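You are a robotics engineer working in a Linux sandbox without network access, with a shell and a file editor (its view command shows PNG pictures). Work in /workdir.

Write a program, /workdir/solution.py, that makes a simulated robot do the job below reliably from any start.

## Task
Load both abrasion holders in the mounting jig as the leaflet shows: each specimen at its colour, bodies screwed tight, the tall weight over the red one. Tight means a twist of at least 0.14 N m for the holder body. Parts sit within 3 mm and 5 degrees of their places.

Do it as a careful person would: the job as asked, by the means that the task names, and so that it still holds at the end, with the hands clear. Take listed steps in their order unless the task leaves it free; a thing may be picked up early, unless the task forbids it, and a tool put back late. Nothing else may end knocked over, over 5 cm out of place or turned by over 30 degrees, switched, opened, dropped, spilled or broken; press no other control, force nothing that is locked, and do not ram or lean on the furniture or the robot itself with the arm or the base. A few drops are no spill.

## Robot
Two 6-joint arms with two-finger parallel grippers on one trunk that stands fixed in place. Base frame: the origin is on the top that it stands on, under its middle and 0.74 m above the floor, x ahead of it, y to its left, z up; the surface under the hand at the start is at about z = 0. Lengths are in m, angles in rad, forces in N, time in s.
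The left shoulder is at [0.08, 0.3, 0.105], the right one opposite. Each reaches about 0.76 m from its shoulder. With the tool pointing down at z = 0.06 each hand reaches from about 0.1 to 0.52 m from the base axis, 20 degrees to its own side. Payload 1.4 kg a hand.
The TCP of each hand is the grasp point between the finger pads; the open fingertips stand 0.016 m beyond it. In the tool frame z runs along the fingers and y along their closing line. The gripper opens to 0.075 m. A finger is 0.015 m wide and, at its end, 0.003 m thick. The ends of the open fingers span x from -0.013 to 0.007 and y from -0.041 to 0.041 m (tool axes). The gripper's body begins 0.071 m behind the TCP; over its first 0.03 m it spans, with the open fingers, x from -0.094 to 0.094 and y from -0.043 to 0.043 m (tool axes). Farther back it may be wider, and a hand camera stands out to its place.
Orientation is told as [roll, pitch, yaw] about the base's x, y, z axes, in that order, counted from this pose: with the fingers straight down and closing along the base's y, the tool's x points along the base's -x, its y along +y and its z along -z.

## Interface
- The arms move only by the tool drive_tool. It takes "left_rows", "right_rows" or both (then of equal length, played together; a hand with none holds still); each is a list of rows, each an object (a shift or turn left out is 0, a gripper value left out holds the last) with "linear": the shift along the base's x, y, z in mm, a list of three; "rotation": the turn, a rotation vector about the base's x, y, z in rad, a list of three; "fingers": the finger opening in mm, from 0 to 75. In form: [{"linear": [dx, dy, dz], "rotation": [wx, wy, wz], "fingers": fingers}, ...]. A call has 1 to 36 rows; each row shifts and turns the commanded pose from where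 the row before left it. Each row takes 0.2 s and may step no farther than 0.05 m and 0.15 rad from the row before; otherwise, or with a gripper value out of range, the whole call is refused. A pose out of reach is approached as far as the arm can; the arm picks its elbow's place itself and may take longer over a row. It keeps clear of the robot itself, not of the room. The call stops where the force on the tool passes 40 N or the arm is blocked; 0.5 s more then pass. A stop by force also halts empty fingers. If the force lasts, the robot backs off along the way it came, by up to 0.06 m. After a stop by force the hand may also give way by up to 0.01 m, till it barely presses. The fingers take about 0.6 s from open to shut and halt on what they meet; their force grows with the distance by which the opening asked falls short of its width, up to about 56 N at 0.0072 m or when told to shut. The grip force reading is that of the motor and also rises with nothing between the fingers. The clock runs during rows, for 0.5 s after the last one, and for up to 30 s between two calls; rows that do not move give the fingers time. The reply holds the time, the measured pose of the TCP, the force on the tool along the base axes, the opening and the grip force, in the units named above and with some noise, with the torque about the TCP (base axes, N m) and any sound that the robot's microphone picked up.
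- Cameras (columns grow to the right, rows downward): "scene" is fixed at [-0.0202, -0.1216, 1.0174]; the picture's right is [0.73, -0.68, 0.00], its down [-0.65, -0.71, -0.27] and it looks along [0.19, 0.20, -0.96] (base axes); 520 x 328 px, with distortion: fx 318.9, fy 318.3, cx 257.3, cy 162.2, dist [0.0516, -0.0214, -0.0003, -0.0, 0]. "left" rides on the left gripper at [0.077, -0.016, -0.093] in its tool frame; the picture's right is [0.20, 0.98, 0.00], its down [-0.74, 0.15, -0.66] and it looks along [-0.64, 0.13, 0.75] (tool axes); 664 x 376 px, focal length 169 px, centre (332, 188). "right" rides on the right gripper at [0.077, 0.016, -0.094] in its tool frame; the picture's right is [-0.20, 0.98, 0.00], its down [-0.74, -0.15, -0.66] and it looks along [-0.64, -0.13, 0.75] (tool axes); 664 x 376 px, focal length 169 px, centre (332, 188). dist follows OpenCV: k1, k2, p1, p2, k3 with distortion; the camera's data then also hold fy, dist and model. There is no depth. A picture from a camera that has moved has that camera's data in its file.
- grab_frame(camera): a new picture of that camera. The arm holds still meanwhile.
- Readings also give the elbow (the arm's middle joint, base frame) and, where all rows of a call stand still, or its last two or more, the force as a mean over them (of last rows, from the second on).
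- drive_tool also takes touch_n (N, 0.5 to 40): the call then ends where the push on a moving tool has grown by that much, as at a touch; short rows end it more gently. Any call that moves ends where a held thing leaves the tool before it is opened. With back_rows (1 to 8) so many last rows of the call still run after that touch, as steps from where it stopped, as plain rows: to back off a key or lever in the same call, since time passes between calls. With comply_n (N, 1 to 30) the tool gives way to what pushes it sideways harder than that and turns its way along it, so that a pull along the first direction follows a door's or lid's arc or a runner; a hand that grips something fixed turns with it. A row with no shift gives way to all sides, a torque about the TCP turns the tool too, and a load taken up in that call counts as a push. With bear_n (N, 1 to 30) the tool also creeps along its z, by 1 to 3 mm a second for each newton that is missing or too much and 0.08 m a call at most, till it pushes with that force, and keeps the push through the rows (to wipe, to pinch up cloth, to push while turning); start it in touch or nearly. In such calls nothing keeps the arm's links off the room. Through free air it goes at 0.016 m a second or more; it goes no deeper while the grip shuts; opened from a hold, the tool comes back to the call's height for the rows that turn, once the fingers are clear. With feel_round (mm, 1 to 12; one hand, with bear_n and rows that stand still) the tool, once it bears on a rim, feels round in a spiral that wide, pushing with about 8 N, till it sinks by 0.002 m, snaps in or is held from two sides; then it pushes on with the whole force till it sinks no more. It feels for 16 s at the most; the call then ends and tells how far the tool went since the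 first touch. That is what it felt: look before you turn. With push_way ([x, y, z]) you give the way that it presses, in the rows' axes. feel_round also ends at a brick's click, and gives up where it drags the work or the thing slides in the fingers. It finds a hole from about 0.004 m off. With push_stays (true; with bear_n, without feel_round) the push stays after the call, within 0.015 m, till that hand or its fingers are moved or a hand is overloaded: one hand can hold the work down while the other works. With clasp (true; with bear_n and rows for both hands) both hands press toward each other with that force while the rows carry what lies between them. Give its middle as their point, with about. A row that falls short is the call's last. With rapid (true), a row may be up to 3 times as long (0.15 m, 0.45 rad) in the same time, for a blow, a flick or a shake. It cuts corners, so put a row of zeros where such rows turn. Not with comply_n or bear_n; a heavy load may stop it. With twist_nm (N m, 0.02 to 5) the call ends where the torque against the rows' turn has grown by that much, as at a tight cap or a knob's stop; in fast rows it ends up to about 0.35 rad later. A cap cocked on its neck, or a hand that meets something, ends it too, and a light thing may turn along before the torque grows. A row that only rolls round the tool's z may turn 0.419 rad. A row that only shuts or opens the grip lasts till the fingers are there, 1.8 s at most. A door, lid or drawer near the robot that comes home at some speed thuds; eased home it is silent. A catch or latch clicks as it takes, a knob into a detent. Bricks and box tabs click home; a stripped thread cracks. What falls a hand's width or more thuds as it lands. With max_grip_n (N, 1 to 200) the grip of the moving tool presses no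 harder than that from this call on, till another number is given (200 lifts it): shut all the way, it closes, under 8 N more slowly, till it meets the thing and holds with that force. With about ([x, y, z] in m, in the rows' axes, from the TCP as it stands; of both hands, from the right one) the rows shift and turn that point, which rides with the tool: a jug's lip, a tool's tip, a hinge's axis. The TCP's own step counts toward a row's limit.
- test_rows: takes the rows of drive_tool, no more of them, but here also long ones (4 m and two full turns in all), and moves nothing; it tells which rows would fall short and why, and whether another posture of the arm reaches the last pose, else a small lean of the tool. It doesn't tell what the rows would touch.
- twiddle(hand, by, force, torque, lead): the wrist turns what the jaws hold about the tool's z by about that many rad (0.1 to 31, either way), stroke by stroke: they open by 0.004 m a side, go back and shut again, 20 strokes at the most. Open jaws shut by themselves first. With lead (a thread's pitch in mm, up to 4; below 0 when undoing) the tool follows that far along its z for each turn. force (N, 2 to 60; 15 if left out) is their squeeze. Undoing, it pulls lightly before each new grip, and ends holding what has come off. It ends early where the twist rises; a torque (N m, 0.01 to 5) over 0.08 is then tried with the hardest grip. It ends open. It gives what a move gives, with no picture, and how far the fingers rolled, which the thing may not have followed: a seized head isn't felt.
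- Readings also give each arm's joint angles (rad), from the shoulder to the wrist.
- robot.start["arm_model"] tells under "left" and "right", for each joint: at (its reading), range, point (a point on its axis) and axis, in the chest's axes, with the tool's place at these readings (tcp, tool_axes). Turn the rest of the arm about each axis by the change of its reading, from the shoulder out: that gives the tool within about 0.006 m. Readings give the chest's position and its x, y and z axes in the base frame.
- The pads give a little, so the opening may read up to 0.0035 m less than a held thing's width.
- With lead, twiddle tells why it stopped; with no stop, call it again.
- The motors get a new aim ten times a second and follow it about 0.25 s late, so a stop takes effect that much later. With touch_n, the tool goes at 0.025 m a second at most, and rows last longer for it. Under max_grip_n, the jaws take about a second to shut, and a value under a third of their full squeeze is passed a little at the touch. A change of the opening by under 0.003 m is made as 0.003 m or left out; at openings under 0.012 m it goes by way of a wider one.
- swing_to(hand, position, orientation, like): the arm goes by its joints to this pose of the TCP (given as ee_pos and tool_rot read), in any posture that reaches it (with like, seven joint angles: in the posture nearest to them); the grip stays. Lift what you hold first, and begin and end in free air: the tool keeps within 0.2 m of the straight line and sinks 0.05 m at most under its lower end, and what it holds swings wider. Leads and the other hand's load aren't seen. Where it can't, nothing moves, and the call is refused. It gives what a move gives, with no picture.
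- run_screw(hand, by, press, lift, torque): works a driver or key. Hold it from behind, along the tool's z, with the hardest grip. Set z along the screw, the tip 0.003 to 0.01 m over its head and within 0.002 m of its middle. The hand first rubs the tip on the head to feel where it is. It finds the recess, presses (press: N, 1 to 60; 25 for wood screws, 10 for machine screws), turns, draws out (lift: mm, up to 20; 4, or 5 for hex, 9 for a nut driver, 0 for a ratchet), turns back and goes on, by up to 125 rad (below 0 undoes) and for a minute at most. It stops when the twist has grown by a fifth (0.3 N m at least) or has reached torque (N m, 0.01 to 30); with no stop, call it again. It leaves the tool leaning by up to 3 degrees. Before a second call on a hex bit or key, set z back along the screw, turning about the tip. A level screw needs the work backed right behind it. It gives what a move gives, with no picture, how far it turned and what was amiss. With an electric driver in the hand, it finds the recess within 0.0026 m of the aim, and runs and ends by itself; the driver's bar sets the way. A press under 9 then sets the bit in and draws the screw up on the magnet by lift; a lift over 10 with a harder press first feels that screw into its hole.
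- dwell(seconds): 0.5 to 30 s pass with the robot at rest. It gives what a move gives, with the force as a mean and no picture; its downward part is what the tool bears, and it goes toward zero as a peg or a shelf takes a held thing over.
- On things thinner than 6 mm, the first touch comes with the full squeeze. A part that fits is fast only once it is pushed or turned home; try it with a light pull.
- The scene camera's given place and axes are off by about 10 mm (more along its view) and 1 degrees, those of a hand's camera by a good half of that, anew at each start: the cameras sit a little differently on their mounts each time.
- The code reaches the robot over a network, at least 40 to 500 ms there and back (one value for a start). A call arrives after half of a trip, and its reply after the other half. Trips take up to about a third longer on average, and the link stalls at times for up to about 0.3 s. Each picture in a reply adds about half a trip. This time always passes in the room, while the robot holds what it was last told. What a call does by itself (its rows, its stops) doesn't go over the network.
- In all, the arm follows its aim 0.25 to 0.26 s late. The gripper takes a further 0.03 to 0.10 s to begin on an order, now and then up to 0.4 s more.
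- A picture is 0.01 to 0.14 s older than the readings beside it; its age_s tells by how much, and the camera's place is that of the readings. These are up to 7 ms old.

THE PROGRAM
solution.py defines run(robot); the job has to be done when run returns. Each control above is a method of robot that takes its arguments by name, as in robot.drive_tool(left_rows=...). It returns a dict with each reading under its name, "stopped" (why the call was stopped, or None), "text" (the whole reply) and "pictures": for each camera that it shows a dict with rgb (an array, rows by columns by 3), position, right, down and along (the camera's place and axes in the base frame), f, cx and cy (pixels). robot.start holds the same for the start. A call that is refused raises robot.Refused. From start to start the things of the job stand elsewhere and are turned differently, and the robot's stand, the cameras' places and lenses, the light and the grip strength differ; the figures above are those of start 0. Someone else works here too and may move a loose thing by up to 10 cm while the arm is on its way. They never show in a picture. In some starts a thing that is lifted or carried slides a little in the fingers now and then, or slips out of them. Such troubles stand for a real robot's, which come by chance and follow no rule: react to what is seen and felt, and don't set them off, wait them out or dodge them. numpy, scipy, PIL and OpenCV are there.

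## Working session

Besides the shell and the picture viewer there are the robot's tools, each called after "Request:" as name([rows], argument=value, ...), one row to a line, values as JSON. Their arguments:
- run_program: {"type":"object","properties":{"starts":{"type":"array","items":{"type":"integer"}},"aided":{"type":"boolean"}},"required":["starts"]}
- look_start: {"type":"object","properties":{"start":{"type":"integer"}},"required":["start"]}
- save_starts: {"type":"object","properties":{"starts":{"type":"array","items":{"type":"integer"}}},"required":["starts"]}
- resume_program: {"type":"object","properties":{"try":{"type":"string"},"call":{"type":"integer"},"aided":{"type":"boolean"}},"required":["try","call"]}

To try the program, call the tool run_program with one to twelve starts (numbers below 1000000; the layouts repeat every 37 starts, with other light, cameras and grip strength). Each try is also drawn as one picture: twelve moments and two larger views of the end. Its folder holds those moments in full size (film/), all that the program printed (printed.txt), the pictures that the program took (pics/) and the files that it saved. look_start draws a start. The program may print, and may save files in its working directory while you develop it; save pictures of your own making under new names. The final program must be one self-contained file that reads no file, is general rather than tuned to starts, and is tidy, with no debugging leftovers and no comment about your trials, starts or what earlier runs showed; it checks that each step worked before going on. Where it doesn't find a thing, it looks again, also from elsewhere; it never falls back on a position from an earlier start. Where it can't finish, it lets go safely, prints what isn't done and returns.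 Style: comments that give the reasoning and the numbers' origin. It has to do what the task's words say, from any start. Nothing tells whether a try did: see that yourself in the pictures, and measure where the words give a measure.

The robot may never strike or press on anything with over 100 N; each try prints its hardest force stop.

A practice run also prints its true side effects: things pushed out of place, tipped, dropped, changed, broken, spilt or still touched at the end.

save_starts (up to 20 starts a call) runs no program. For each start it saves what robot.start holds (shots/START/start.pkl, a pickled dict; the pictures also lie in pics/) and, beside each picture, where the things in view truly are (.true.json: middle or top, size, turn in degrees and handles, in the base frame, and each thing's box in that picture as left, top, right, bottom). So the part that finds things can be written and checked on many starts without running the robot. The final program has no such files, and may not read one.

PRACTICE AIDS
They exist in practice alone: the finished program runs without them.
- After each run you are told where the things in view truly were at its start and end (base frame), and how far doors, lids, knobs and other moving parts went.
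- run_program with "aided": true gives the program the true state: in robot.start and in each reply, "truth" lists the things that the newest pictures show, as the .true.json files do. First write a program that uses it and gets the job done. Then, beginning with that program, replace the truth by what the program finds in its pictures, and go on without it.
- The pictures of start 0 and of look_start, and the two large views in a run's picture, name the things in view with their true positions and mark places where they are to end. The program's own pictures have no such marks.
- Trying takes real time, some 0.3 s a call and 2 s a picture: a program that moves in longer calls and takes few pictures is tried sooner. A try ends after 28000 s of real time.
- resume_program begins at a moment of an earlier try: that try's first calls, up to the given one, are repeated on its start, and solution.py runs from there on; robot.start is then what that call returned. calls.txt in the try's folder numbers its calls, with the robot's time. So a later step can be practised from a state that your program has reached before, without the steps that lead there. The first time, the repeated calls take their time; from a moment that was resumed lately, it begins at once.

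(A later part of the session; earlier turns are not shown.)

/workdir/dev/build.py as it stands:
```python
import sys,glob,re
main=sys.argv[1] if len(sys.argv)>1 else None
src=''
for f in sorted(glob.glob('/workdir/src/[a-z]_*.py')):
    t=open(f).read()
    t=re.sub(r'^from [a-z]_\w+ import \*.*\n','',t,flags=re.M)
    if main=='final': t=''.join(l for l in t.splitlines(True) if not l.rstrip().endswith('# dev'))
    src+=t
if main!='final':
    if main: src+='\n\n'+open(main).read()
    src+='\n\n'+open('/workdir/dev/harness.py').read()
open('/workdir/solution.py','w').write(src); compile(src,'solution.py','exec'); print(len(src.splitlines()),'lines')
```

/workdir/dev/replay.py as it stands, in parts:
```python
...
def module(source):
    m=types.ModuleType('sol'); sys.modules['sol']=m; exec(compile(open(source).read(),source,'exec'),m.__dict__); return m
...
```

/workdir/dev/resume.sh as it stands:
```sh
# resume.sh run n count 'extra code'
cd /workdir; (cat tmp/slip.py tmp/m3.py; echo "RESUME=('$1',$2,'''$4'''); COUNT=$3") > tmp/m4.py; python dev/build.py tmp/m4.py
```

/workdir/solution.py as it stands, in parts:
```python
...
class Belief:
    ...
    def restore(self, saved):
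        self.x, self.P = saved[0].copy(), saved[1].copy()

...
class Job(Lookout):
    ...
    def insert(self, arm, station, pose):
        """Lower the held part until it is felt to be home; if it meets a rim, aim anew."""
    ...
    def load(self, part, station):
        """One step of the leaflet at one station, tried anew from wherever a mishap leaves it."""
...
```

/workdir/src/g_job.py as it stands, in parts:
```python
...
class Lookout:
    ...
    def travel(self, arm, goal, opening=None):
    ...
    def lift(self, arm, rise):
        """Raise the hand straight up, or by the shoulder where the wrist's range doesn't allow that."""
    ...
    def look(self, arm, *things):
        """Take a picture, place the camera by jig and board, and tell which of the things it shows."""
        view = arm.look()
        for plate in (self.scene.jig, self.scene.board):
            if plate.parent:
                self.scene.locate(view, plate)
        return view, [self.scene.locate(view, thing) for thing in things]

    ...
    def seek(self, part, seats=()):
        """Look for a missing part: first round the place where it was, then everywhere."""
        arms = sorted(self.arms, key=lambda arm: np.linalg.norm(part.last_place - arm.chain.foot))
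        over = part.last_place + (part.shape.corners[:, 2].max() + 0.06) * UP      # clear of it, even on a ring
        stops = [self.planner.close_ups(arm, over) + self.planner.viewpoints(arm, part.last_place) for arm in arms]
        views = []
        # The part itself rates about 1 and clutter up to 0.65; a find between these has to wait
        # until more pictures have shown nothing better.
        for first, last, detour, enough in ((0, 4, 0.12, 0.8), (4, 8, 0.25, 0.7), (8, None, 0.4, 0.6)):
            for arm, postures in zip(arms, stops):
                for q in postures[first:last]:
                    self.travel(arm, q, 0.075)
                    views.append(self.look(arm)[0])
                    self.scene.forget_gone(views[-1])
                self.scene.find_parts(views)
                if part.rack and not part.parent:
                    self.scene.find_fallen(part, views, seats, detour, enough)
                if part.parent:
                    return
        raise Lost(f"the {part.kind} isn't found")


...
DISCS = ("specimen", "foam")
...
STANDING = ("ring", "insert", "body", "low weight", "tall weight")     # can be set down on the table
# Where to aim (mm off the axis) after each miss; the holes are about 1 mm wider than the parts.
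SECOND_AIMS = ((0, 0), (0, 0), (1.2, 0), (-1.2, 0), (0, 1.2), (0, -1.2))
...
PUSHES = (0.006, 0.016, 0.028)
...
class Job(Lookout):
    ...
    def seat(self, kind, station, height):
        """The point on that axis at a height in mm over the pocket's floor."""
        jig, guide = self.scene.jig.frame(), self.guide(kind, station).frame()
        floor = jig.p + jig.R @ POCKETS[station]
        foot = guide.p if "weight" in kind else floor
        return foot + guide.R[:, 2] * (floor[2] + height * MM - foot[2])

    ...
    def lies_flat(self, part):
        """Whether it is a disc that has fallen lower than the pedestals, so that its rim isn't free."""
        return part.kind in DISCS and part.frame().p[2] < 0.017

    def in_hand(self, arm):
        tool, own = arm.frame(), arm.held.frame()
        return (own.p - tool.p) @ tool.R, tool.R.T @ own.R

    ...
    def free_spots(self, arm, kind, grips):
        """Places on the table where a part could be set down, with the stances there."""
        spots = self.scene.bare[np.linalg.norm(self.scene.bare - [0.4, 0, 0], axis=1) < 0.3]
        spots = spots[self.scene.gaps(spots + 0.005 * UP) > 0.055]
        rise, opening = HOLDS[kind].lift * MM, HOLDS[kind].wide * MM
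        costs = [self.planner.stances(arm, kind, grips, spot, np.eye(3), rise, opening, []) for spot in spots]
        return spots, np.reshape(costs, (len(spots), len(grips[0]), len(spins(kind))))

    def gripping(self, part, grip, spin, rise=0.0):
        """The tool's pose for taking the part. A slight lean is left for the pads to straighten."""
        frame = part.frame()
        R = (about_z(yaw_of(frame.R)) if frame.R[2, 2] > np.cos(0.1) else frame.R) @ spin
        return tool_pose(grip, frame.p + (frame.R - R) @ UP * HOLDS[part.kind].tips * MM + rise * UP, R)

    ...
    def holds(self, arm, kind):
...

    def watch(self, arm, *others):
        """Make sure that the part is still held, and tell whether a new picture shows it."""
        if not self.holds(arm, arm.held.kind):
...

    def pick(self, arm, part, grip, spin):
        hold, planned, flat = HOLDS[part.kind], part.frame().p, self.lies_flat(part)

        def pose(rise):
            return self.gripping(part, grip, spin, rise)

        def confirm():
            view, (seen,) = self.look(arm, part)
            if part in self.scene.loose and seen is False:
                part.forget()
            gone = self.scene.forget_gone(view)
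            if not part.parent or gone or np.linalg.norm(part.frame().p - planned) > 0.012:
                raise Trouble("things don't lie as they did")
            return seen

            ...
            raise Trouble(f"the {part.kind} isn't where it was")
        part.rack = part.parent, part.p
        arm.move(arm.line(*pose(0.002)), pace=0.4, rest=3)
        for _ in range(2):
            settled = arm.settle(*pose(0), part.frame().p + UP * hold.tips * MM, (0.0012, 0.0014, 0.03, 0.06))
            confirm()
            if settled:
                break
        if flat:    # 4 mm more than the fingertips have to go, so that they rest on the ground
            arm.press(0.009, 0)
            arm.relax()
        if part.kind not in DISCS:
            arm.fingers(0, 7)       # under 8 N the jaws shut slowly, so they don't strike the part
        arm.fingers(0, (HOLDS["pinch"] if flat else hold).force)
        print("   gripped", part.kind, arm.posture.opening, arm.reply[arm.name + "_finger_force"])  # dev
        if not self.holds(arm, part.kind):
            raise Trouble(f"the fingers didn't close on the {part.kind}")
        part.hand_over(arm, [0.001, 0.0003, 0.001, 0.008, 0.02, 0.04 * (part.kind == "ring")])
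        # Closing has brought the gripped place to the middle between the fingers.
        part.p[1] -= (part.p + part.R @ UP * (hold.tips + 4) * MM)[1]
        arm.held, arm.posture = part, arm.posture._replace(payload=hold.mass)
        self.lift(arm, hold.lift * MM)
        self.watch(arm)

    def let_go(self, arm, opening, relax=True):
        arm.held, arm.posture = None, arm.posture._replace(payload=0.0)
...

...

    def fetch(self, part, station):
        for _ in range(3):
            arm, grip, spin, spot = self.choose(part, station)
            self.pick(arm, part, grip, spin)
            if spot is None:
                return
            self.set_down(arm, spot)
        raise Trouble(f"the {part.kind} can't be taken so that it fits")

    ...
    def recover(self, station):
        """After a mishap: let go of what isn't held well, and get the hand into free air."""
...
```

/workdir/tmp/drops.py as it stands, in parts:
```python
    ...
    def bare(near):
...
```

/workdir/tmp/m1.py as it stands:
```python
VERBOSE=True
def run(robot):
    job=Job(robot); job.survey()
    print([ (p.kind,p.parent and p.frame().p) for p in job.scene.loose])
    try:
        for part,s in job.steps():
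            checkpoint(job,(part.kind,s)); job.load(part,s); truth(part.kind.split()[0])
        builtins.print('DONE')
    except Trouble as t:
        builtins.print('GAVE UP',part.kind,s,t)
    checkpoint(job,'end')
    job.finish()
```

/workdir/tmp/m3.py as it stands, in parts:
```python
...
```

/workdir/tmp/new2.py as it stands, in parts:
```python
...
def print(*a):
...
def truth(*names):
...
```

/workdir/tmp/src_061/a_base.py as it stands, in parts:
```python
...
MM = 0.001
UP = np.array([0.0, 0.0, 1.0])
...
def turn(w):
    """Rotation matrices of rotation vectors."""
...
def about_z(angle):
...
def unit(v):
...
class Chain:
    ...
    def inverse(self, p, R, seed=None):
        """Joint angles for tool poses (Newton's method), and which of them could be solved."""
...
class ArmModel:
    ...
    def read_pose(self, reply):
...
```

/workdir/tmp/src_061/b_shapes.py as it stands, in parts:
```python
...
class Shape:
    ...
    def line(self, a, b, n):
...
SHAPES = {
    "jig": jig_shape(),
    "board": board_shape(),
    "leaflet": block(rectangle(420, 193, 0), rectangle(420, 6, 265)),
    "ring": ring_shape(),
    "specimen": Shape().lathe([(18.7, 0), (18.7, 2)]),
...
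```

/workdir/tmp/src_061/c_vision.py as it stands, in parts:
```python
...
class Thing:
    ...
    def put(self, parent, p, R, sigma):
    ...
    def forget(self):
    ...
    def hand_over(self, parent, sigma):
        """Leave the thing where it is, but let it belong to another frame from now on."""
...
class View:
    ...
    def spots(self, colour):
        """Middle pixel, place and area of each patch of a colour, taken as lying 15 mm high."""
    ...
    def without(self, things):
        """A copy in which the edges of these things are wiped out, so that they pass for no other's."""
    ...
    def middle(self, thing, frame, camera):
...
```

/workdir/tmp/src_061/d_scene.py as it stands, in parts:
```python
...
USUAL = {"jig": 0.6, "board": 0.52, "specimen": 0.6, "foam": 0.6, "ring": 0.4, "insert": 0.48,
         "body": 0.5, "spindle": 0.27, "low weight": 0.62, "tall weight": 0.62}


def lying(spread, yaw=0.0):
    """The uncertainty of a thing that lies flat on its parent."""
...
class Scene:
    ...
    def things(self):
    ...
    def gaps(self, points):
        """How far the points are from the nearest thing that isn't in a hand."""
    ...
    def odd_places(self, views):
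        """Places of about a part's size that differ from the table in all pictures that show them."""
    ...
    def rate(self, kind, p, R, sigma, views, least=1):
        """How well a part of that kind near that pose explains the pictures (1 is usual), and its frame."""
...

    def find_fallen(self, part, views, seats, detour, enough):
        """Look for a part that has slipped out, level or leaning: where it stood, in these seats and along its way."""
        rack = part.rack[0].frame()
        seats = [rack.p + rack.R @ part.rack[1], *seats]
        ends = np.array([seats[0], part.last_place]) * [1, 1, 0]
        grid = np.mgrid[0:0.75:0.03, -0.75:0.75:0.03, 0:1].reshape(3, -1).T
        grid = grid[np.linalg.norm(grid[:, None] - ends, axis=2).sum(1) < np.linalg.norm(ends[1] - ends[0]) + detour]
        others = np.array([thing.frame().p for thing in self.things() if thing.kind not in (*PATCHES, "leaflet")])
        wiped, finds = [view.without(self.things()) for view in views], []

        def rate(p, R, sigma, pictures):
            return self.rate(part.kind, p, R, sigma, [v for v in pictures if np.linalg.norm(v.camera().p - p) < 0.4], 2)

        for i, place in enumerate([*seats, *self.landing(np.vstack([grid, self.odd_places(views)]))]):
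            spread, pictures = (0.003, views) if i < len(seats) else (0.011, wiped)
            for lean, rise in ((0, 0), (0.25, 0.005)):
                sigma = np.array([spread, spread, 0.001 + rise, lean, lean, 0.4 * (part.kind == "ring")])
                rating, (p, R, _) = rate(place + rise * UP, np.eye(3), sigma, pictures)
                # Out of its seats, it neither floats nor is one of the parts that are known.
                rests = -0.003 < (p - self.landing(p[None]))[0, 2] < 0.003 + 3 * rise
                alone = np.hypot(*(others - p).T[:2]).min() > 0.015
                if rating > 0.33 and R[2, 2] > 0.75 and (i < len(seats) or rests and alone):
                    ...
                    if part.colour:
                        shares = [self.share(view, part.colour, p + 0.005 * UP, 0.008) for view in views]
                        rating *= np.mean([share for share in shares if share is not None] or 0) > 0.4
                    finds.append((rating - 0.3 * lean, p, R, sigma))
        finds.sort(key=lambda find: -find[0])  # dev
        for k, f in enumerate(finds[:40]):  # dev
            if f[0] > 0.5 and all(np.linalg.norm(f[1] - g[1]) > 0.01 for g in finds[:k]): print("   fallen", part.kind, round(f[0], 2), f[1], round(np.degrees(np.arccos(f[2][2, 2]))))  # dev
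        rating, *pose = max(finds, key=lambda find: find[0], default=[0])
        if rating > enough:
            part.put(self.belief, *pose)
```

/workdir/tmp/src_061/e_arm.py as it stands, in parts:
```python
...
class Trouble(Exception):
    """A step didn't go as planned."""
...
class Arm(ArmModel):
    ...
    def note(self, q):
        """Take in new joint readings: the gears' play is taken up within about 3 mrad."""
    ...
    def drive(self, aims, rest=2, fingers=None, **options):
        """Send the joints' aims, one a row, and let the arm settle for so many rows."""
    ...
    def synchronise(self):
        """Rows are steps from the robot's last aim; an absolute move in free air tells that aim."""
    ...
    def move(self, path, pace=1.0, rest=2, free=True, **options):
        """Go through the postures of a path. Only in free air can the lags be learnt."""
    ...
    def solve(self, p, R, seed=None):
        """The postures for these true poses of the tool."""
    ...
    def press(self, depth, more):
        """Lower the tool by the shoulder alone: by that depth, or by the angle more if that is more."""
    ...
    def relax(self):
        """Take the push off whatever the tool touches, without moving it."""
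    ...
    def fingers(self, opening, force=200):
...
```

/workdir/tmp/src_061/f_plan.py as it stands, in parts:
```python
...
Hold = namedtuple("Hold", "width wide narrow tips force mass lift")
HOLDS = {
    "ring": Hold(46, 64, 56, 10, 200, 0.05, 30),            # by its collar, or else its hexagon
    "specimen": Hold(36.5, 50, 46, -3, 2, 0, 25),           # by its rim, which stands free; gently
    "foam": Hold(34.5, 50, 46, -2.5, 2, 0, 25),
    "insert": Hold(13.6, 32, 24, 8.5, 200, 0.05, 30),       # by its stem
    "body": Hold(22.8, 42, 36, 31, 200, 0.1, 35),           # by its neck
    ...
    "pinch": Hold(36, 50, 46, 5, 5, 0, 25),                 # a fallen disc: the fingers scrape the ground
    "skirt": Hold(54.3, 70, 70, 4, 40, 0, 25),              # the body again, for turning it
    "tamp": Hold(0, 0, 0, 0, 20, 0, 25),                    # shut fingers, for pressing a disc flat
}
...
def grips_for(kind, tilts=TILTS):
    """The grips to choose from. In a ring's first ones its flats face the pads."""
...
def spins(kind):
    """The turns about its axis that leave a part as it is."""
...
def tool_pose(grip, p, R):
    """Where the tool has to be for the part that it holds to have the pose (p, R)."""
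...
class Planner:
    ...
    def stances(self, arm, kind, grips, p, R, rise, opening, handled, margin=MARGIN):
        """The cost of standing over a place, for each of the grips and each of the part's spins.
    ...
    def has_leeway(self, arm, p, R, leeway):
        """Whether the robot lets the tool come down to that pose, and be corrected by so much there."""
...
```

```bash
cd /workdir && python - <<'EOF'
def edit(p, *pairs):
    s = open(p).read()
    for old, new in pairs:
        assert s.count(old) == 1, (p, old)
        s = s.replace(old, new)
    open(p, "w").write(s)

edit("src/d_scene.py",
('''         "body": 0.5, "spindle": 0.27, "low weight": 0.62, "tall weight": 0.62}
''', '''         "body": 0.5, "spindle": 0.27, "low weight": 0.62, "tall weight": 0.62}
# The leans (degrees) at which a toppled part rests, by its profile: on its wall, or on rim and stem.
TOPPLED = {"insert": [126], "body": [90, 118]}
'''),
('''        if rating > enough:
            part.put(self.belief, *pose)
''', '''        if rating > enough:
            part.put(self.belief, *pose)

    def find_toppled(self, part, views, enough):
        """Look for a part that lies on its side, at each heading, wherever something unknown shows on the table."""
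        places, finds = [p for p in self.odd_places(views) if self.gaps(p[None] + 0.003 * UP) > 0.008], []
        for lean in np.radians(TOPPLED[part.kind]):
            for R in about_z(np.arange(12) * np.pi / 6) @ turn([0, lean, 0]):
                corners = part.shape.corners @ R.T
                under = np.r_[(corners.min(0) + corners.max(0))[:2] / 2, corners[:, 2].min()]
                finds += [self.rate(part.kind, place - under, R, [0.008, 0.008, 0.001, 0.02, 0.02, 0.25], views, 2)
                          for place in places]
        for r, f in sorted(finds, key=lambda find: -find[0])[:6]: print("   toppled", len(places), part.kind, round(r, 2), f.p, f.R[:, 2])  # dev
        rating, frame = max(finds, key=lambda find: find[0], default=(0, None))
        if rating > enough:
            part.put(self.belief, frame.p, frame.R, [0.003, 0.003, 0.001, 0.02, 0.02, 0.12])
'''))

edit("src/f_plan.py",
('''    "tamp": Hold(''', '''    "disc": Hold(36.5, 54, 54, 4, 40, 0, 25),               # a toppled insert, across its disc
    "tamp": Hold('''),
('''    "skirt": Hold(54.3, 70, 70, 4, 40, 0, 25),              # the body again, for turning it
''', '''    "skirt": Hold(54.3, 70, 70, 4, 40, 0, 25),              # the body again, for turning or righting it
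'''))

edit("src/g_job.py",
('''                    self.scene.find_fallen(part, views, seats, detour, enough)
''', '''                    self.scene.find_fallen(part, views, seats, detour, enough)
                if part.rack and not part.parent and part.kind in TOPPLED:
                    self.scene.find_toppled(part, views, enough)
'''),
('''# Where to aim (mm off the axis)''', '''# How a toppled part is taken, and at which height (mm) on its axis: the middle of its widest place.
ACROSS = {"insert": ("disc", 2), "body": ("skirt", 9)}
# Where to aim (mm off the axis)'''),
('''    def pick(self, arm, part, grip, spin):
        hold, planned, flat = HOLDS[part.kind], part.frame().p, self.lies_flat(part)

        def pose(rise):
            return self.gripping(part, grip, spin, rise)

''', '''    def approach(self, arm, part, hold, pose):
        """Lower the open fingers round the part, looking anew at each step; pose gives the tool's for a rise."""
        planned = part.frame().p

'''),
('''                break
        if flat:    # 4 mm more than the fingertips have to go, so that they rest on the ground
            arm.press(0.009, 0)
            arm.relax()
        if part.kind not in DISCS:
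            arm.fingers(0, 7)       # under 8 N the jaws shut slowly, so they don't strike the part
        arm.fingers(0, (HOLDS["pinch"] if flat else hold).force)
        print("   gripped", part.kind, arm.posture.opening, arm.reply[arm.name + "_finger_force"])  # dev
        if not self.holds(arm, part.kind):
            raise Trouble(f"the fingers didn't close on the {part.kind}")
        part.hand_over(arm, [0.001, 0.0003, 0.001, 0.008, 0.02, 0.04 * (part.kind == "ring")])
        # Closing has brought the gripped place to the middle between the fingers.
        part.p[1] -= (part.p + part.R @ UP * (hold.tips + 4) * MM)[1]
        arm.held, arm.posture = part, arm.posture._replace(payload=hold.mass)
        self.lift(arm, hold.lift * MM)
        self.watch(arm)
''', '''                break

    def grasp(self, arm, part, way, level):
        """Shut the fingers in that way on the place that lies level mm along the part's axis, and lift it."""
        if part.kind not in DISCS:
            arm.fingers(0, 7)       # under 8 N the jaws shut slowly, so they don't strike the part
        arm.fingers(0, HOLDS[way].force)
        print("   gripped", part.kind, arm.posture.opening, arm.reply[arm.name + "_finger_force"])  # dev
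        if not self.holds(arm, way):
            raise Trouble(f"the fingers didn't close on the {part.kind}")
        part.hand_over(arm, [0.001, 0.0003, 0.001, 0.008, 0.02, 0.04 * (part.kind == "ring")])
        # Closing has brought the gripped place to the middle between the fingers.
        part.p[1] -= (part.p + part.R @ UP * level * MM)[1]
        arm.held, arm.posture = part, arm.posture._replace(payload=HOLDS[part.kind].mass)
        self.lift(arm, HOLDS[way].lift * MM)

    def pick(self, arm, part, grip, spin):
        hold, flat = HOLDS[part.kind], self.lies_flat(part)
        self.approach(arm, part, hold, lambda rise: self.gripping(part, grip, spin, rise))
        if flat:    # 4 mm more than the fingertips have to go, so that they rest on the ground
            arm.press(0.009, 0)
            arm.relax()
        self.grasp(arm, part, "pinch" if flat else part.kind, hold.tips + 4)
        self.watch(arm)
'''),
('''    def fetch(self, part, station):
''', '''    def stand_up(self, part):
        """Take a toppled part across its widest place, swing it up, and let it tip onto its base.

        Over the table the hand can pitch by up to 90 degrees, and the parts right themselves from 50.
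        """
        (way, level), tilts = ACROSS[part.kind], np.arange(-6, 8) * 0.12
        hold, grips = HOLDS[way], grips_for(way, tilts)

        def stand_in(side, rise):
            """The pose of an upright part that the same grips would take, with the tips 8 mm past the middle."""
            p, R, _ = part.frame()
            return (p + R @ UP * level * MM + (rise - (hold.tips + 8) * MM) * UP,
                    about_z(np.arctan2(R[1, 2], R[0, 2]) + side * np.pi))

        def pose(rise):
            return tool_pose((grips[0][first], grips[1][first]), *stand_in(side, rise))

        take = [self.planner.stances(arm, way, grips, *stand_in(0, 0), hold.lift * MM, hold.wide * MM, [part], 0)
                for arm in self.arms]
        (spots, left), (_, right) = (self.free_spots(arm, way, grips) for arm in self.arms)
        give = np.array([left, right])
        # By arm, first tilt, side and last tilt: half a turn of the hand reverses the swing's sense.
        swing = (tilts - tilts[:, None, None]) * [[1], [-1]]
        total = np.array(take)[..., ::24, None] + give.min((1, 3), initial=np.inf)[:, None, None] - 8 * swing
        while True:
            if np.isinf(total.min()):
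                raise Trouble(f"no arm can stand the {part.kind} up")
            a, first, side, last = np.unravel_index(total.argmin(), total.shape)
            arm = self.arms[a]
            if self.planner.has_leeway(arm, *pose(0), 0.004):
                break
            total[a, first, side] = np.inf
        print("  stand up", arm.name, tilts[first], side, tilts[last], total.min() + 8 * swing[first, side, last], np.degrees(np.arccos(part.frame().R[2, 2]) - swing[first, side, last]))  # dev
        self.approach(arm, part, hold, pose)
        self.grasp(arm, part, way, level)
        s, k = np.unravel_index(give[a, :, last].argmin(), give[a, :, last].shape)
        p, R = tool_pose((grips[0][last], grips[1][last]), spots[s], spins(way)[k])
        own = self.in_hand(arm)
        p[2] = -((own[0] + part.shape.corners @ own[1].T) @ R[2]).min()     # its rim touches the table there
        self.travel(arm, arm.solve(p + hold.lift * MM * UP, R))
        arm.move(arm.line(p + 0.006 * UP, R), pace=0.4, rest=3)
        arm.press(arm.frame().p[2] - p[2] + 0.002, PUSHES[0])
        frame, radius = part.frame(), part.shape.corners[:, 0].max()
        print("    tipping", frame.p, frame.R[:, 2], arm.posture.opening, spots[s])  # dev
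        self.let_go(arm, hold.wide * MM)
        rim = frame.p - radius * unit(UP - frame.R[2, 2] * frame.R[:, 2])
        part.put(self.belief, rim * [1, 1, 0] - radius * unit(frame.R[:, 2] * [1, 1, 0]), np.eye(3), lying(0.005))
        self.lift(arm, 0.04)
        if not self.look(arm, part)[1][0]:
            part.forget()
            raise Trouble(f"the {part.kind} hasn't come to stand")
        truth(part.kind); print("    stands", part.frame().p)  # dev

    def fetch(self, part, station):
        if part.kind in TOPPLED and part.frame().R[2, 2] < 0.5:
            self.stand_up(part)
'''))
EOF
grep -n "pinch" src/*.py; python dev/build.py tmp/m1.py
```

```text
src/f_plan.py:19:    "pinch": Hold(36, 50, 46, 5, 5, 0, 25),                 # a fallen disc: the fingers scrape the ground
src/g_job.py:243:        grips = grips_for("pinch", TILTS[np.abs(TILTS) < 0.2]) if self.lies_flat(part) else grips_for(kind)
src/g_job.py:331:        self.grasp(arm, part, "pinch" if flat else part.kind, hold.tips + 4)
2324 lines
```

```bash
cd /workdir && sed 's/for part,s in job.steps():/for part,s in list(job.steps())[:8]:/' tmp/m1.py > tmp/m5.py && python dev/build.py tmp/m5.py
```

```text
2324 lines
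```

Request:
run_program(starts=[209], aided=true)

```text
start 209: the program ran to its end; ended at 669 s after 342 calls; force stops 0; side effects: none; picture: runs/063_start209/film.png
truly, at the start (base frame, m): holder ring middle [0.433, 0.385, 0.008], turned -146.0 degrees; blue specimen disc middle [0.241, 0.46, 0.021], turned -72.0 degrees; foam disc middle [0.298, 0.479, 0.022], turned -72.0 degrees; holder insert middle [0.219, -0.13, 0.01], turned -119.0 degrees; holder spindle middle [0.279, 0.345, 0.058], turned -72.0 degrees; low loading weight middle [0.318, -0.056, 0.01], turned -95.0 degrees; holder ring middle [0.128, 0.131, 0.008], turned -130.0 degrees; red specimen disc middle [0.26, 0.403, 0.021], turned -72.0 degrees; foam disc middle [0.317, 0.422, 0.022], turned -72.0 degrees; holder insert middle [0.383, 0.101, 0.01], turned -109.0 degrees; holder spindle middle [0.336, 0.364, 0.058], turned -72.0 degrees; tall loading weight middle [0.104, -0.023, 0.016], turned 55.0 degrees; holder body middle [0.359, 0.227, 0.024], turned 129.0 degrees; holder body middle [0.391, -0.201, 0.024], turned -35.0 degrees; specimen board middle [0.288, 0.413, 0.017], turned -72.0 degrees; leaflet middle [0.529, 0.11, 0.133], turned -90.0 degrees
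truly, at the end (base frame, m): holder ring middle [0.24, 0.165, 0.02], turned 88.0 degrees; foam disc middle [0.24, 0.165, 0.017], turned -152.0 degrees; holder insert middle [0.24, 0.055, 0.029], turned -95.0 degrees; holder spindle middle [0.279, 0.345, 0.058], turned -72.0 degrees; low loading weight middle [0.318, -0.056, 0.01], turned -95.0 degrees; holder ring middle [0.24, 0.055, 0.02], turned -152.0 degrees; foam disc middle [0.239, 0.055, 0.017], turned 159.0 degrees; holder insert middle [0.239, 0.165, 0.029], turned -69.0 degrees; holder spindle middle [0.336, 0.364, 0.058], turned -72.0 degrees; tall loading weight middle [0.104, -0.023, 0.016], turned 55.0 degrees; holder body middle [0.359, 0.227, 0.024], turned 129.0 degrees; holder body middle [0.391, -0.201, 0.024], turned -35.0 degrees; specimen board middle [0.288, 0.413, 0.017], turned -72.0 degrees
DONE
calls 342 pictures 102 real 659s cpu 62s
```

```bash
cd /workdir && grep -n -E "== ck|^insert|fallen|toppled|stand|tipping" runs/063_start209/out.txt; awk '/== ck.*insert., 0/{f=1} f' runs/063_start209/out.txt | grep -v "fit jig\|fit board" | head -60 | cut -c1-200
```

```text
54:== ck 54 ('ring', 0)
84:== ck 83 ('ring', 1)
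123:== ck 111 ('specimen', 0)
164:== ck 143 ('specimen', 1)
208:== ck 180 ('foam', 0)
267:== ck 230 ('foam', 1)
305:== ck 263 ('insert', 0)
341:== ck 294 ('insert', 1)
394:== ck 340 end
== ck 263 ('insert', 0)
  choose insert 0 left 0.713 take 0.712 tilt 0.0 0 0.008 None
      fit insert 1.18 106 0.6
      fit insert 1.16 107 1.6
      fit insert 1.01 96 1.0
      settle left [-0.2  0.3 -3.   2.   3.1 -1.3]
      settle left [-0.5  0.4 -0.1  4.   5.1  4.8]
      fit insert 0.92 87 1.9
      settle left [0.2 0.3 0.2 3.5 4.1 6.2]
      fit insert 0.91 87 1.3
   gripped insert 0.014 53.4
      fit insert 1.00 64 0.9
      fit insert 0.92 64 2.3
      fit insert 0.99 64 2.4
      settle left [-0.1 -0.5 -3.8 -8.3  2.5 -0.2]
      settle left [ 0.2 -0.7  0.9 -5.7  4.2 -9.6]
      settle left [  0.2  -0.1   0.6  -0.3   0.3 -16.6]
      fit insert 1.05 64 2.6
      settle left [  0.1   0.    1.1   0.1   2.6 -18.7]
    dipped insert 10.447 [-0.834 -0.155] [ 0.01  -0.007] [-2.8, 1.4, 5.1]
    wrung insert 5.201 [-0.423 -0.704] [0.001 0.018] [2.0, -1.7, 4.0]
    placed insert 6.5 0.0
      TRUE holder insert {'centre': [0.219, -0.13, 0.01], 'yaw': -119.0, 'tilt': 0, 'foot_top_z': [0.0, 0.02]}
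      TRUE holder insert {'centre': [0.241, 0.164, 0.044], 'yaw': -55.0, 'tilt': 2, 'foot_top_z': [0.033, 0.055]}
== ck 294 ('insert', 1)
  choose insert 1 right 0.582 take 0.563 tilt 0.0 0 0.008 None
      fit insert 0.96 106 0.5
      fit insert 1.11 106 2.0
      fit insert 1.13 103 0.6
      settle right [-0.4 -0.2 -1.9 -1.6  1.4  1.4]
      settle right [-0.1  0.1 -0.4 -0.1  0.  -0.5]
      fit insert 0.95 91 1.2
      settle right [-0.4 -0.8 -0.2 -0.6  0.4 -1.4]
      fit insert 0.92 91 0.8
   gripped insert 0.014 53.9
      fit insert 0.90 61 1.5
      fit insert 0.96 61 0.7
      fit insert 0.97 61 1.1
      settle right [ 1.   1.6 -1.  12.7 -3.3  3. ]
      settle right [ 1.5  3.5 -0.5 14.  -4.2 -3. ]
      settle right [-0.7 -0.8 -0.1 -1.6  4.9 -2.3]
      settle right [ 0.   0.6 -1.1  3.5  2.3 -1.5]
      settle right [ -1.1   0.3  -1.3   2.1   0.5 -32.3]
      settle right [ 0.1  0.1 -1.2  1.9  0.5 -4.7]
      fit insert 1.00 61 0.5
      settle right [-0.6 -1.1 -1.8  1.3  3.2 -7.2]
      settle right [ 0.6  0.8  0.5  5.9  0.1 -5.1]
      settle right [  0.7   1.3   3.    4.1 -13.2 -64.9]
      settle right [  2.    0.4   2.3   3.   -9.7 -16.7]
      settle right [  0.2   0.6   2.3   2.9  -9.2 -53.9]
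      settle right [ -0.1  -0.2   1.2  -0.6  -7.9 -54.3]
      fit insert 1.00 62 0.5
      settle right [ -0.5  -1.8   0.7  -2.5  -7.8 -55.9]
      settle right [  0.8   0.7   0.8   5.6  -3.  -19.2]
      settle right [  0.1   0.5   0.9   4.4  -1.7 -28. ]
      fit insert 1.01 62 0.5
      settle right [ -0.3  -1.    0.3   2.6  -1.4 -28.3]
      settle right [ 0.4  1.2  0.1 10.7 12.1 37.4]
      settle right [ -0.9   0.    0.2   2.2  -0.5 -47.5]
      settle right [ -0.2  -0.3  -0.1   2.2  -0.1 -27.3]
```

```bash
cd /workdir && cat >> tmp/slip.py <<'EOF'
def adopt(job, robot):
    for a in job.arms:
        r = robot.start; a.reply = r
        a.note(a.chain.inverse(*a.read_pose(r), np.array(r[a.name + '_joint angles'])[a.chain.moving])[0])
        a.posture = a.posture._replace(opening=r[a.name + '_gripper_width']); a.synchronise()
def lose(job, place, last):
    part = min([p for p in job.scene.loose if p.parent], key=lambda p: np.linalg.norm(p.frame().p[:2] - place))
    part.rack = part.parent, part.p; part.forget(); part.last_place = np.array([*last, 0.0]); return part
EOF
sh dev/resume.sh 063_start209 263 1 'adopt(job,robot); job.arms[0].parked=False; lose(job,[.383,.101],[.26,.16])'
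```

```text
2385 lines
```

Request:
resume_program(try="061_start209", call=276, aided=true)

```text
start 209: the program ran to its end; ended at 757 s after 83 calls; force stops 0; side effects: none; picture: runs/064_start209/film.png
truly, at the start (base frame, m): holder ring middle [0.433, 0.385, 0.008], turned -146.0 degrees; blue specimen disc middle [0.241, 0.46, 0.021], turned -72.0 degrees; foam disc middle [0.298, 0.479, 0.022], turned -72.0 degrees; holder insert middle [0.219, -0.13, 0.01], turned -119.0 degrees; holder spindle middle [0.279, 0.345, 0.058], turned -72.0 degrees; low loading weight middle [0.318, -0.056, 0.01], turned -95.0 degrees; holder ring middle [0.128, 0.131, 0.008], turned -130.0 degrees; red specimen disc middle [0.26, 0.403, 0.021], turned -72.0 degrees; foam disc middle [0.317, 0.422, 0.022], turned -72.0 degrees; holder insert middle [0.383, 0.101, 0.01], turned -109.0 degrees; holder spindle middle [0.336, 0.364, 0.058], turned -72.0 degrees; tall loading weight middle [0.104, -0.023, 0.016], turned 55.0 degrees; holder body middle [0.359, 0.227, 0.024], turned 129.0 degrees; holder body middle [0.391, -0.201, 0.024], turned -35.0 degrees; specimen board middle [0.288, 0.413, 0.017], turned -72.0 degrees; leaflet middle [0.529, 0.11, 0.133], turned -90.0 degrees
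truly, at the end (base frame, m): holder ring middle [0.24, 0.165, 0.02], turned 88.0 degrees; foam disc middle [0.239, 0.165, 0.017], turned -153.0 degrees; holder insert middle [0.219, -0.13, 0.01], turned -119.0 degrees; holder spindle middle [0.279, 0.345, 0.058], turned -72.0 degrees; low loading weight middle [0.318, -0.056, 0.01], turned -95.0 degrees; holder ring middle [0.24, 0.055, 0.02], turned -150.0 degrees; foam disc middle [0.239, 0.055, 0.017], turned 158.0 degrees; holder insert middle [0.24, 0.166, 0.028], turned 142.0 degrees; holder spindle middle [0.336, 0.363, 0.058], turned -72.0 degrees; tall loading weight middle [0.104, -0.023, 0.016], turned 55.0 degrees; holder body middle [0.359, 0.227, 0.024], turned 129.0 degrees; holder body middle [0.391, -0.201, 0.024], turned -35.0 degrees; specimen board middle [0.288, 0.413, 0.017], turned -72.0 degrees; leaflet middle [0.529, 0.11, 0.133], turned -90.0 degrees
DONE
calls 83 pictures 22 real 277s cpu 107s
```

```bash
cd /workdir; grep -v "fit jig\|fit board" runs/064_start209/out.txt | cut -c1-220 | head -90; ls runs/064_start209/pics | grep png | tr '\n' ' '
```

```text
== ck 265 ('insert', 0)
   fallen insert 0.72 [ 0.33   0.14  -0.004] 0
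   fallen insert 0.53 [0.23  0.167 0.025] 6
   toppled 10 insert 0.75 [0.32  0.144 0.015] [ 0.178 -0.791 -0.586]
   toppled 10 insert 0.71 [0.319 0.145 0.016] [ 0.09  -0.801 -0.592]
   toppled 10 insert 0.68 [0.32  0.144 0.015] [-0.021 -0.804 -0.595]
   toppled 10 insert 0.68 [0.314 0.141 0.016] [ 0.799  0.184 -0.572]
   toppled 10 insert 0.61 [0.317 0.141 0.017] [ 0.565  0.559 -0.607]
   toppled 10 insert 0.61 [0.324 0.149 0.017] [ 0.01  -0.809 -0.588]
   fallen insert 0.6 [0.393 0.073 0.002] 37
   fallen insert 0.55 [ 0.329  0.136 -0.003] 23
   fallen insert 0.52 [0.388 0.145 0.011] 30
   toppled 13 insert 0.85 [0.336 0.133 0.017] [-0.557  0.576 -0.598]
   toppled 13 insert 0.84 [0.336 0.132 0.017] [-0.554  0.58  -0.597]
   toppled 13 insert 0.84 [0.336 0.133 0.017] [-0.57   0.573 -0.589]
   toppled 13 insert 0.83 [0.34  0.135 0.016] [-0.576  0.564 -0.591]
   toppled 13 insert 0.83 [0.338 0.134 0.017] [-0.575  0.566 -0.59 ]
   toppled 13 insert 0.82 [0.336 0.133 0.017] [-0.572  0.568 -0.591]
  stand up left 0.6 1 -0.36 4.134 71.731
      fit insert 0.83 99 0.6
      fit insert 0.87 99 1.5
      fit insert 0.85 99 0.9
      settle left [ 0.9  0.1 -1.9 -2.9  1.5  3.1]
      settle left [-0.2  0.4 -0.9 -1.4  4.8  0. ]
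      fit insert 0.83 99 1.2
      settle left [-0.3  0.6 -1.5 -0.5  5.7 -0.9]
      settle left [ 0.3  0.2 -0.2 -2.1  0.9 -4.5]
      fit insert 0.87 99 0.5
   gripped insert 0.036 32.1
    tipping [0.356 0.037 0.016] [0.37  0.87  0.326] 0.036 [0.36 0.04 0.  ]
      fit insert 0.98 107 1.0
      TRUE holder insert {'centre': [0.219, -0.13, 0.01], 'yaw': -119.0, 'tilt': 0, 'foot_top_z': [0.0, 0.02]}
      TRUE holder insert {'centre': [0.361, 0.018, 0.01], 'yaw': 141.0, 'tilt': 0, 'foot_top_z': [0.0, 0.02]}
    stands [0.352 0.021 0.   ]
  choose insert 0 left 0.573 take 0.572 tilt 0.0 0 0.008 None
      fit insert 1.03 106 1.1
      fit insert 1.10 106 2.4
      fit insert 1.12 97 4.6
      settle left [ 1.1  0.2  0.  -1.  -0.6  1.1]
      fit insert 0.94 87 2.7
   gripped insert 0.014 48.6
      fit insert 1.18 62 1.8
      fit insert 1.12 63 0.9
      fit insert 1.13 63 0.9
      settle left [ 0.8  0.4 -5.3 -1.1 -2.  -1.8]
      settle left [ 0.5 -0.6 -0.4  2.9  0.1 15.4]
      settle left [ 0.3 -0.6 -0.1  3.6 -0.5 14.4]
      settle left [-0.3  0.   0.5  6.1  3.  10.9]
      fit insert 1.16 63 0.6
      settle left [-0.3 -0.1  0.6  5.6  3.2 12.6]
    dipped insert 11.179 [-0.561  0.4  ] [ 0.011 -0.004] [-1.7, 0.1, 1.5]
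    wrung insert 5.339 [0.546 0.515] [-0.003  0.003] [3.5, -2.2, 6.4]
    placed insert 6.5 0.0
      TRUE holder insert {'centre': [0.219, -0.13, 0.01], 'yaw': -119.0, 'tilt': 0, 'foot_top_z': [0.0, 0.02]}
      TRUE holder insert {'centre': [0.241, 0.164, 0.045], 'yaw': 155.0, 'tilt': 2, 'foot_top_z': [0.034, 0.055]}
== ck 346 end
322_left.png 325_left.png 328_left.png 331_left.png 338_right.png 341_right.png 344_right.png 348_right.png 355_left.png 357_left.png 359_left.png 362_left.png 364_left.png 376_left.png 380_left.png 382_left.png 384_left.png 386_left.png 390_left.png 394_left.png 396_left.png 400_left.png 
```

```bash
cd /workdir && cp tmp/solution_061.py tmp/keep.py && cat > tmp/t9.py <<'EOF'
import sys,time; sys.path.insert(0,'/workdir/dev'); from replay import *
import subprocess; subprocess.run('python dev/build.py tmp/m1.py',shell=True)
G=module('/workdir/solution.py'); G.print=print
np.set_printoptions(precision=3, suppress=True, linewidth=200)
st,log=load('064_start209')
job=G.restore('063_start209',263); S=job.scene; B=job.belief
part=min([p for p in S.loose if p.parent], key=lambda p: np.linalg.norm(p.frame().p[:2]-[.383,.101]))
part.rack=part.parent,part.p; part.forget(); part.last_place=np.array([.26,.16,0])
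views=[]
for i,(n,k,r) in enumerate(log):
    if isinstance(r,str) or len(views)==8: continue
    if n in('drive_tool','swing_to'):
        arm=job.arms['right_rows' in k or k.get('hand')=='right']
        rough=np.array(r[arm.name+'_joint angles'])[arm.chain.moving]; arm.note(arm.chain.inverse(*arm.read_pose(r),rough)[0]); arm.posture=arm.posture._replace(opening=r[arm.name+'_gripper_width'])
    if n=='grab_frame':
        arm=job.arms[k['camera']=='right']; arm.robot=types.SimpleNamespace(grab_frame=lambda camera:fat(r)); views.append(job.look(arm)[0])
if __name__=='__main__':
    print(job.arms[0].chain.limits)
    for n in (4,8):
        P=S.odd_places(views[:n]); print(n, np.c_[P[:,:2], S.gaps(P+.003*G.UP)])
    tilts=np.arange(-7,9)*.12; grips=G.grips_for('disc',tilts)
    print(tilts)
    for arm in job.arms:
        t0=time.time(); spots,c=job.free_spots(arm,'disc',grips); print(arm.name,len(spots),c.min((0,2)),time.time()-t0)
    print(spots[:,:2].T)
EOF
python tmp/t9.py
```

```text
2324 lines
      fit jig 1.16 245 1.2
      fit board 1.19 130 0.9
      fit jig 1.13 232 0.8
      fit jig 1.16 202 0.9
      fit board 1.26 137 0.8
      fit jig 1.11 299 0.6
      fit board 1.06 165 0.9
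      fit jig 1.19 129 1.3
      fit board 1.09 116 1.2
      fit jig 1.19 138 1.4
      fit board 1.20 174 1.1
      fit jig 1.22 150 2.3
      fit board 0.98 117 2.3
      fit jig 1.16 213 1.0
      fit board 1.16 141 0.4
[[-2.583  3.019]
 [-1.536  2.059]
 [ 0.035  3.054]
 [-1.536  1.536]
 [ 0.035  3.107]
 [-2.059  2.059]]
4 [[ 0.164  0.7    0.206]
 [ 0.632 -0.244  0.089]
 [ 0.256  0.696  0.182]
 [ 0.212 -0.12  -0.001]
 [ 0.056 -0.196  0.124]
 [ 0.636  0.392  0.069]
 [ 0.628  0.552  0.169]
 [ 0.304 -0.04  -0.003]
 [ 0.332  0.14   0.016]
 [ 0.1   -0.008 -0.003]
 [ 0.204 -0.344  0.079]
 [ 0.372 -0.176  0.001]
 [ 0.164 -0.312  0.087]
 [ 0.336  0.224 -0.003]]
8 [[ 0.616 -0.256  0.083]
 [ 0.168  0.7    0.205]
 [ 0.336  0.7    0.16 ]
 [ 0.276  0.704  0.183]
 [ 0.212 -0.12  -0.001]
 [ 0.056 -0.196  0.124]
 [ 0.636  0.392  0.069]
 [ 0.628  0.556  0.17 ]
 [ 0.008  0.364  0.142]
 [ 0.336  0.14   0.016]
 [ 0.1   -0.008 -0.003]
 [ 0.3   -0.04  -0.003]
 [ 0.204 -0.344  0.079]
 [-0.012  0.512  0.182]
 [ 0.368 -0.176  0.003]
 [ 0.06   0.208  0.104]
 [ 0.164 -0.312  0.087]]
[-0.84 -0.72 -0.6  -0.48 -0.36 -0.24 -0.12  0.    0.12  0.24  0.36  0.48  0.6   0.72  0.84  0.96]
left 4 [  inf   inf   inf 3.332 2.584 2.241 1.898 1.661 1.724 1.856 2.048 2.287 2.575 3.001   inf   inf] 0.9079058170318604
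right 4 [  inf   inf   inf 3.161 2.733 2.473 2.197 1.97  1.712 1.857 2.048 2.287 2.574 2.914   inf   inf] 1.1007168292999268
[[ 0.36  0.56  0.56  0.56]
 [ 0.04 -0.24 -0.2  -0.16]]
```

```bash
cd /workdir && python - <<'EOF'
def edit(p, *pairs):
    s = open(p).read()
    for old, new in pairs:
        assert s.count(old) == 1, (p, old)
        s = s.replace(old, new)
    open(p, "w").write(s)

s = open("src/d_scene.py").read()
s = s[:s.index("\n    def find_toppled")]
open("src/d_scene.py", "w").write(s)
edit("src/d_scene.py",
('''    def find_fallen(self, part, views, seats, detour, enough):
        """Look for a part that has slipped out, level or leaning: where it stood, in these seats and along its way."""
''', '''    def rate_toppled(self, kind, places, views):
        """Rating, pose and uncertainty of a part that lies on its side at these places, for every 30 degrees."""
        for lean in np.radians(TOPPLED.get(kind, ())):
            for heading in about_z(np.arange(12) * np.pi / 6) @ turn([0, lean, 0]):
                corners = SHAPES[kind].corners @ heading.T
                under = np.r_[(corners.min(0) + corners.max(0))[:2] / 2, corners[:, 2].min()]
                for place in places[self.gaps(places + 0.003 * UP) > 0.008]:
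                    sigma = np.array([0.008, 0.008, 0.001, 0.02, 0.02, 0.25])
                    rating, (p, R, _) = self.rate(kind, place - under, heading, sigma, views, 2)
                    yield rating, p, R, np.minimum(sigma, [0.003] * 3 + [0.12] * 3)

    def find_fallen(self, part, views, seats, detour, enough):
        """Look for a part that has slipped out: where it stood, in these seats, along its way, and toppled."""
'''),
('''        wiped, finds = [view.without(self.things()) for view in views], []
''', '''        wiped, odd = [view.without(self.things()) for view in views], self.odd_places(views)
        finds = list(self.rate_toppled(part.kind, odd, views))
'''),
('''np.vstack([grid, self.odd_places(views)])''', '''np.vstack([grid, odd])'''))

edit("src/f_plan.py",
('''    "disc": Hold(36.5, 54, 54, 4, 40, 0, 25),               # a toppled insert, across its disc
''', '''    "toppled insert": Hold(36.5, 54, 54, 9, 40, 0, 25),     # across its disc; the tips' height is that
    "toppled body": Hold(54.3, 70, 70, 18, 40, 0, 25),      # or its skirt     at which it is let go
'''.replace("# across its disc; the tips' height is that", "# across its disc, and stood on that one's rim").replace("# or its skirt     at which it is let go", "# likewise, across its skirt")),
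("# the body again, for turning or righting it", "# the body again, for turning it"))

edit("src/g_job.py",
('''                if part.rack and not part.parent and part.kind in TOPPLED:
                    self.scene.find_toppled(part, views, enough)
''', ''),
('''# How a toppled part is taken, and at which height (mm) on its axis: the middle of its widest place.
ACROSS = {"insert": ("disc", 2), "body": ("skirt", 9)}
''', '''WIDEST = {"insert": 2, "body": 9}       # how high (mm) on its axis the middle of its widest place lies
'''),
('''        Over the table the hand can pitch by up to 90 degrees, and the parts right themselves from 50.
        """
        (way, level), tilts = ACROSS[part.kind], np.arange(-6, 8) * 0.12
''', '''        Over the table the hand can pitch by up to 80 degrees. By their centres of mass, the insert
        rights itself from a lean of 70 degrees and the body from 55.
        """
        way, level, tilts = "toppled " + part.kind, WIDEST[part.kind], np.arange(-6, 7) * 0.12
'''),
("with the tips 8 mm past the middle", "with the tips 6 mm past the middle"),
("(hold.tips + 8) * MM) * UP", "(hold.tips + 6) * MM) * UP"),
("- 8 * swing\n", "- 12 * swing\n"), ("+ 8 * swing[", "+ 12 * swing["))
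EOF
grep -n "toppled" src/f_plan.py; cat >> tmp/slip.py <<'EOF'
def topple(job, place, which=0):
    part = min([p for p in job.scene.loose if p.parent is job.belief], key=lambda p: np.linalg.norm(p.frame().p[:2] - place))
    kind, hold = part.kind, HOLDS[part.kind]; tilts = np.array([0.72, 0.6, 0.48]); grips = grips_for(kind, tilts)
    pose = job.gripping(part, (np.zeros(3), np.eye(3)), np.eye(3))
    take = np.array([job.planner.stances(a, kind, grips, *pose, hold.lift * MM, hold.wide * MM, [part]) for a in job.arms]) - 12 * tilts[:, None]
    a, g, k = np.unravel_index(take.argmin(), take.shape); arm = job.arms[a]
    job.pick(arm, part, (grips[0][g], grips[1][g]), spins(kind)[k])
    down = grips_for('tamp', [-0.9]); spots = np.vstack([part.rack[1], job.scene.bare[np.linalg.norm(job.scene.bare - part.rack[1], axis=1) < 0.15]])
    spots = spots[job.scene.gaps(spots + 0.005 * UP) > 0.05] + 0.04 * UP
    c = np.array([job.planner.stances(arm, 'tamp', down, s, np.eye(3), 0.01, hold.wide * MM, [])[0] for s in spots]) + 10 * np.linalg.norm(spots - part.rack[1], axis=1)[:, None]
    ok = np.argwhere(c < c.min() + 1.0); s, k = ok[which * 7919 % len(ok)]
    job.travel(arm, arm.solve(*tool_pose((down[0][0], down[1][0]), spots[s], spins('tamp')[k])))
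    print('  ** TOPPLE', kind, part.frame().p, part.frame().R[:, 2]); arm.fingers(0.07); arm.drive([arm.aim], rest=10); job.recover(0); arm.look(); truth(kind)
EOF
cat > tmp/t10.py <<'EOF'
exec(open('/workdir/tmp/t9.py').read().split("if __name__")[0])
tilts=np.arange(-7,9)*.12
for way in ('toppled insert','toppled body'):
    for arm in job.arms:
        spots,c=job.free_spots(arm,way,G.grips_for(way,tilts)); print(way,arm.name,len(spots),c.min((0,2)))
for n in (4,8):
    t0=time.time(); part.parent=None; S.find_fallen(part,views[:n],[job.seat('insert',0,6.5)],.12,.8); print(n,part.parent and part.frame()[:2],time.time()-t0)
print(S.gaps(np.zeros((0,3))), list(S.rate_toppled('insert',np.zeros((0,3)),views)))
EOF
python tmp/t10.py | grep -v " fit "
```

```text
21:    "toppled insert": Hold(36.5, 54, 54, 9, 40, 0, 25),     # across its disc, and stood on that one's rim
22:    "toppled body": Hold(54.3, 70, 70, 18, 40, 0, 25),      # likewise, across its skirt
2321 lines
toppled insert left 4 [  inf 4.254 2.834 1.815 1.281 0.988 0.709 0.527 0.576 0.666 0.837 1.06  1.336 1.752 2.933   inf]
toppled insert right 4 [  inf 3.423 2.09  1.78  1.405 1.203 1.043 0.895 0.555 0.666 0.837 1.06  1.335 1.665 2.722   inf]
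toppled body left 4 [  inf 2.606 2.095 0.87  0.539 0.365 0.182 0.074 0.08  0.137 0.259 0.461 0.72  1.123 1.809   inf]
toppled body right 4 [  inf 1.61  1.194 1.016 0.677 0.553 0.499 0.523 0.052 0.124 0.259 0.461 0.72  1.04  1.433   inf]
   fallen insert 0.76 [0.317 0.145 0.017] 127
   fallen insert 0.69 [0.328 0.141 0.   ] 0
4 None 30.354567050933838
   fallen insert 0.85 [0.336 0.133 0.017] 127
   fallen insert 0.6 [0.393 0.073 0.002] 37
   fallen insert 0.58 [0.074 0.21  0.017] 126
   fallen insert 0.55 [ 0.329  0.136 -0.003] 23
   fallen insert 0.54 [0.195 0.699 0.017] 126
   fallen insert 0.52 [0.388 0.145 0.011] 30
   fallen insert 0.51 [0.009 0.385 0.018] 128
   fallen insert 0.5 [0.23  0.166 0.017] 0
8 (array([0.336, 0.133, 0.017]), array([[ 0.415, -0.719, -0.557],
       [-0.431, -0.695,  0.576],
       [-0.801,  0.001, -0.598]])) 56.72128653526306
[] []
```

```bash
cd /workdir && sh dev/resume.sh 063_start209 340 2 'topple(job,[.359,.227])'
```

```text
2395 lines
```

Request:
resume_program(try="063_start209", call=340, aided=true)

```text
start 209: the program ran to its end; ended at 692 s after 18 calls; force stops 0; side effects: ab body is still touched; picture: runs/065_start209/film.png
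truly, at the start (base frame, m): holder ring middle [0.433, 0.385, 0.008], turned -146.0 degrees; blue specimen disc middle [0.241, 0.46, 0.021], turned -72.0 degrees; foam disc middle [0.298, 0.479, 0.022], turned -72.0 degrees; holder insert middle [0.219, -0.13, 0.01], turned -119.0 degrees; holder spindle middle [0.279, 0.345, 0.058], turned -72.0 degrees; low loading weight middle [0.318, -0.056, 0.01], turned -95.0 degrees; holder ring middle [0.128, 0.131, 0.008], turned -130.0 degrees; red specimen disc middle [0.26, 0.403, 0.021], turned -72.0 degrees; foam disc middle [0.317, 0.422, 0.022], turned -72.0 degrees; holder insert middle [0.383, 0.101, 0.01], turned -109.0 degrees; holder spindle middle [0.336, 0.364, 0.058], turned -72.0 degrees; tall loading weight middle [0.104, -0.023, 0.016], turned 55.0 degrees; holder body middle [0.359, 0.227, 0.024], turned 129.0 degrees; holder body middle [0.391, -0.201, 0.024], turned -35.0 degrees; specimen board middle [0.288, 0.413, 0.017], turned -72.0 degrees; leaflet middle [0.529, 0.11, 0.133], turned -90.0 degrees
truly, at the end (base frame, m): holder ring middle [0.24, 0.165, 0.02], turned 88.0 degrees; blue specimen disc middle [0.24, 0.165, 0.015], turned -160.0 degrees; foam disc middle [0.24, 0.165, 0.017], turned -152.0 degrees; holder spindle middle [0.279, 0.345, 0.058], turned -72.0 degrees; low loading weight middle [0.318, -0.056, 0.01], turned -95.0 degrees; holder ring middle [0.24, 0.055, 0.02], turned -152.0 degrees; red specimen disc middle [0.24, 0.054, 0.015], turned -176.0 degrees; foam disc middle [0.239, 0.055, 0.017], turned 159.0 degrees; holder insert middle [0.239, 0.165, 0.029], turned -69.0 degrees; holder spindle middle [0.336, 0.364, 0.058], turned -72.0 degrees; tall loading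 weight middle [0.104, -0.023, 0.016], turned 55.0 degrees; holder body middle [0.358, 0.226, 0.056], turned 129.0 degrees; holder body middle [0.391, -0.201, 0.024], turned -35.0 degrees; leaflet middle [0.529, 0.11, 0.133], turned -90.0 degrees; specimen board middle [0.288, 0.413, 0.017], turned -72.0 degrees
n topple
    ok = np.argwhere(c < c.min() + 1.0); s, k = ok[which * 7919 % len(ok)]
                                                   ~~~~~~~~~~~~~^~~~~~~~~
ZeroDivisionError: integer modulo by zero

calls 18 pictures 6 real 27s cpu 3s
```

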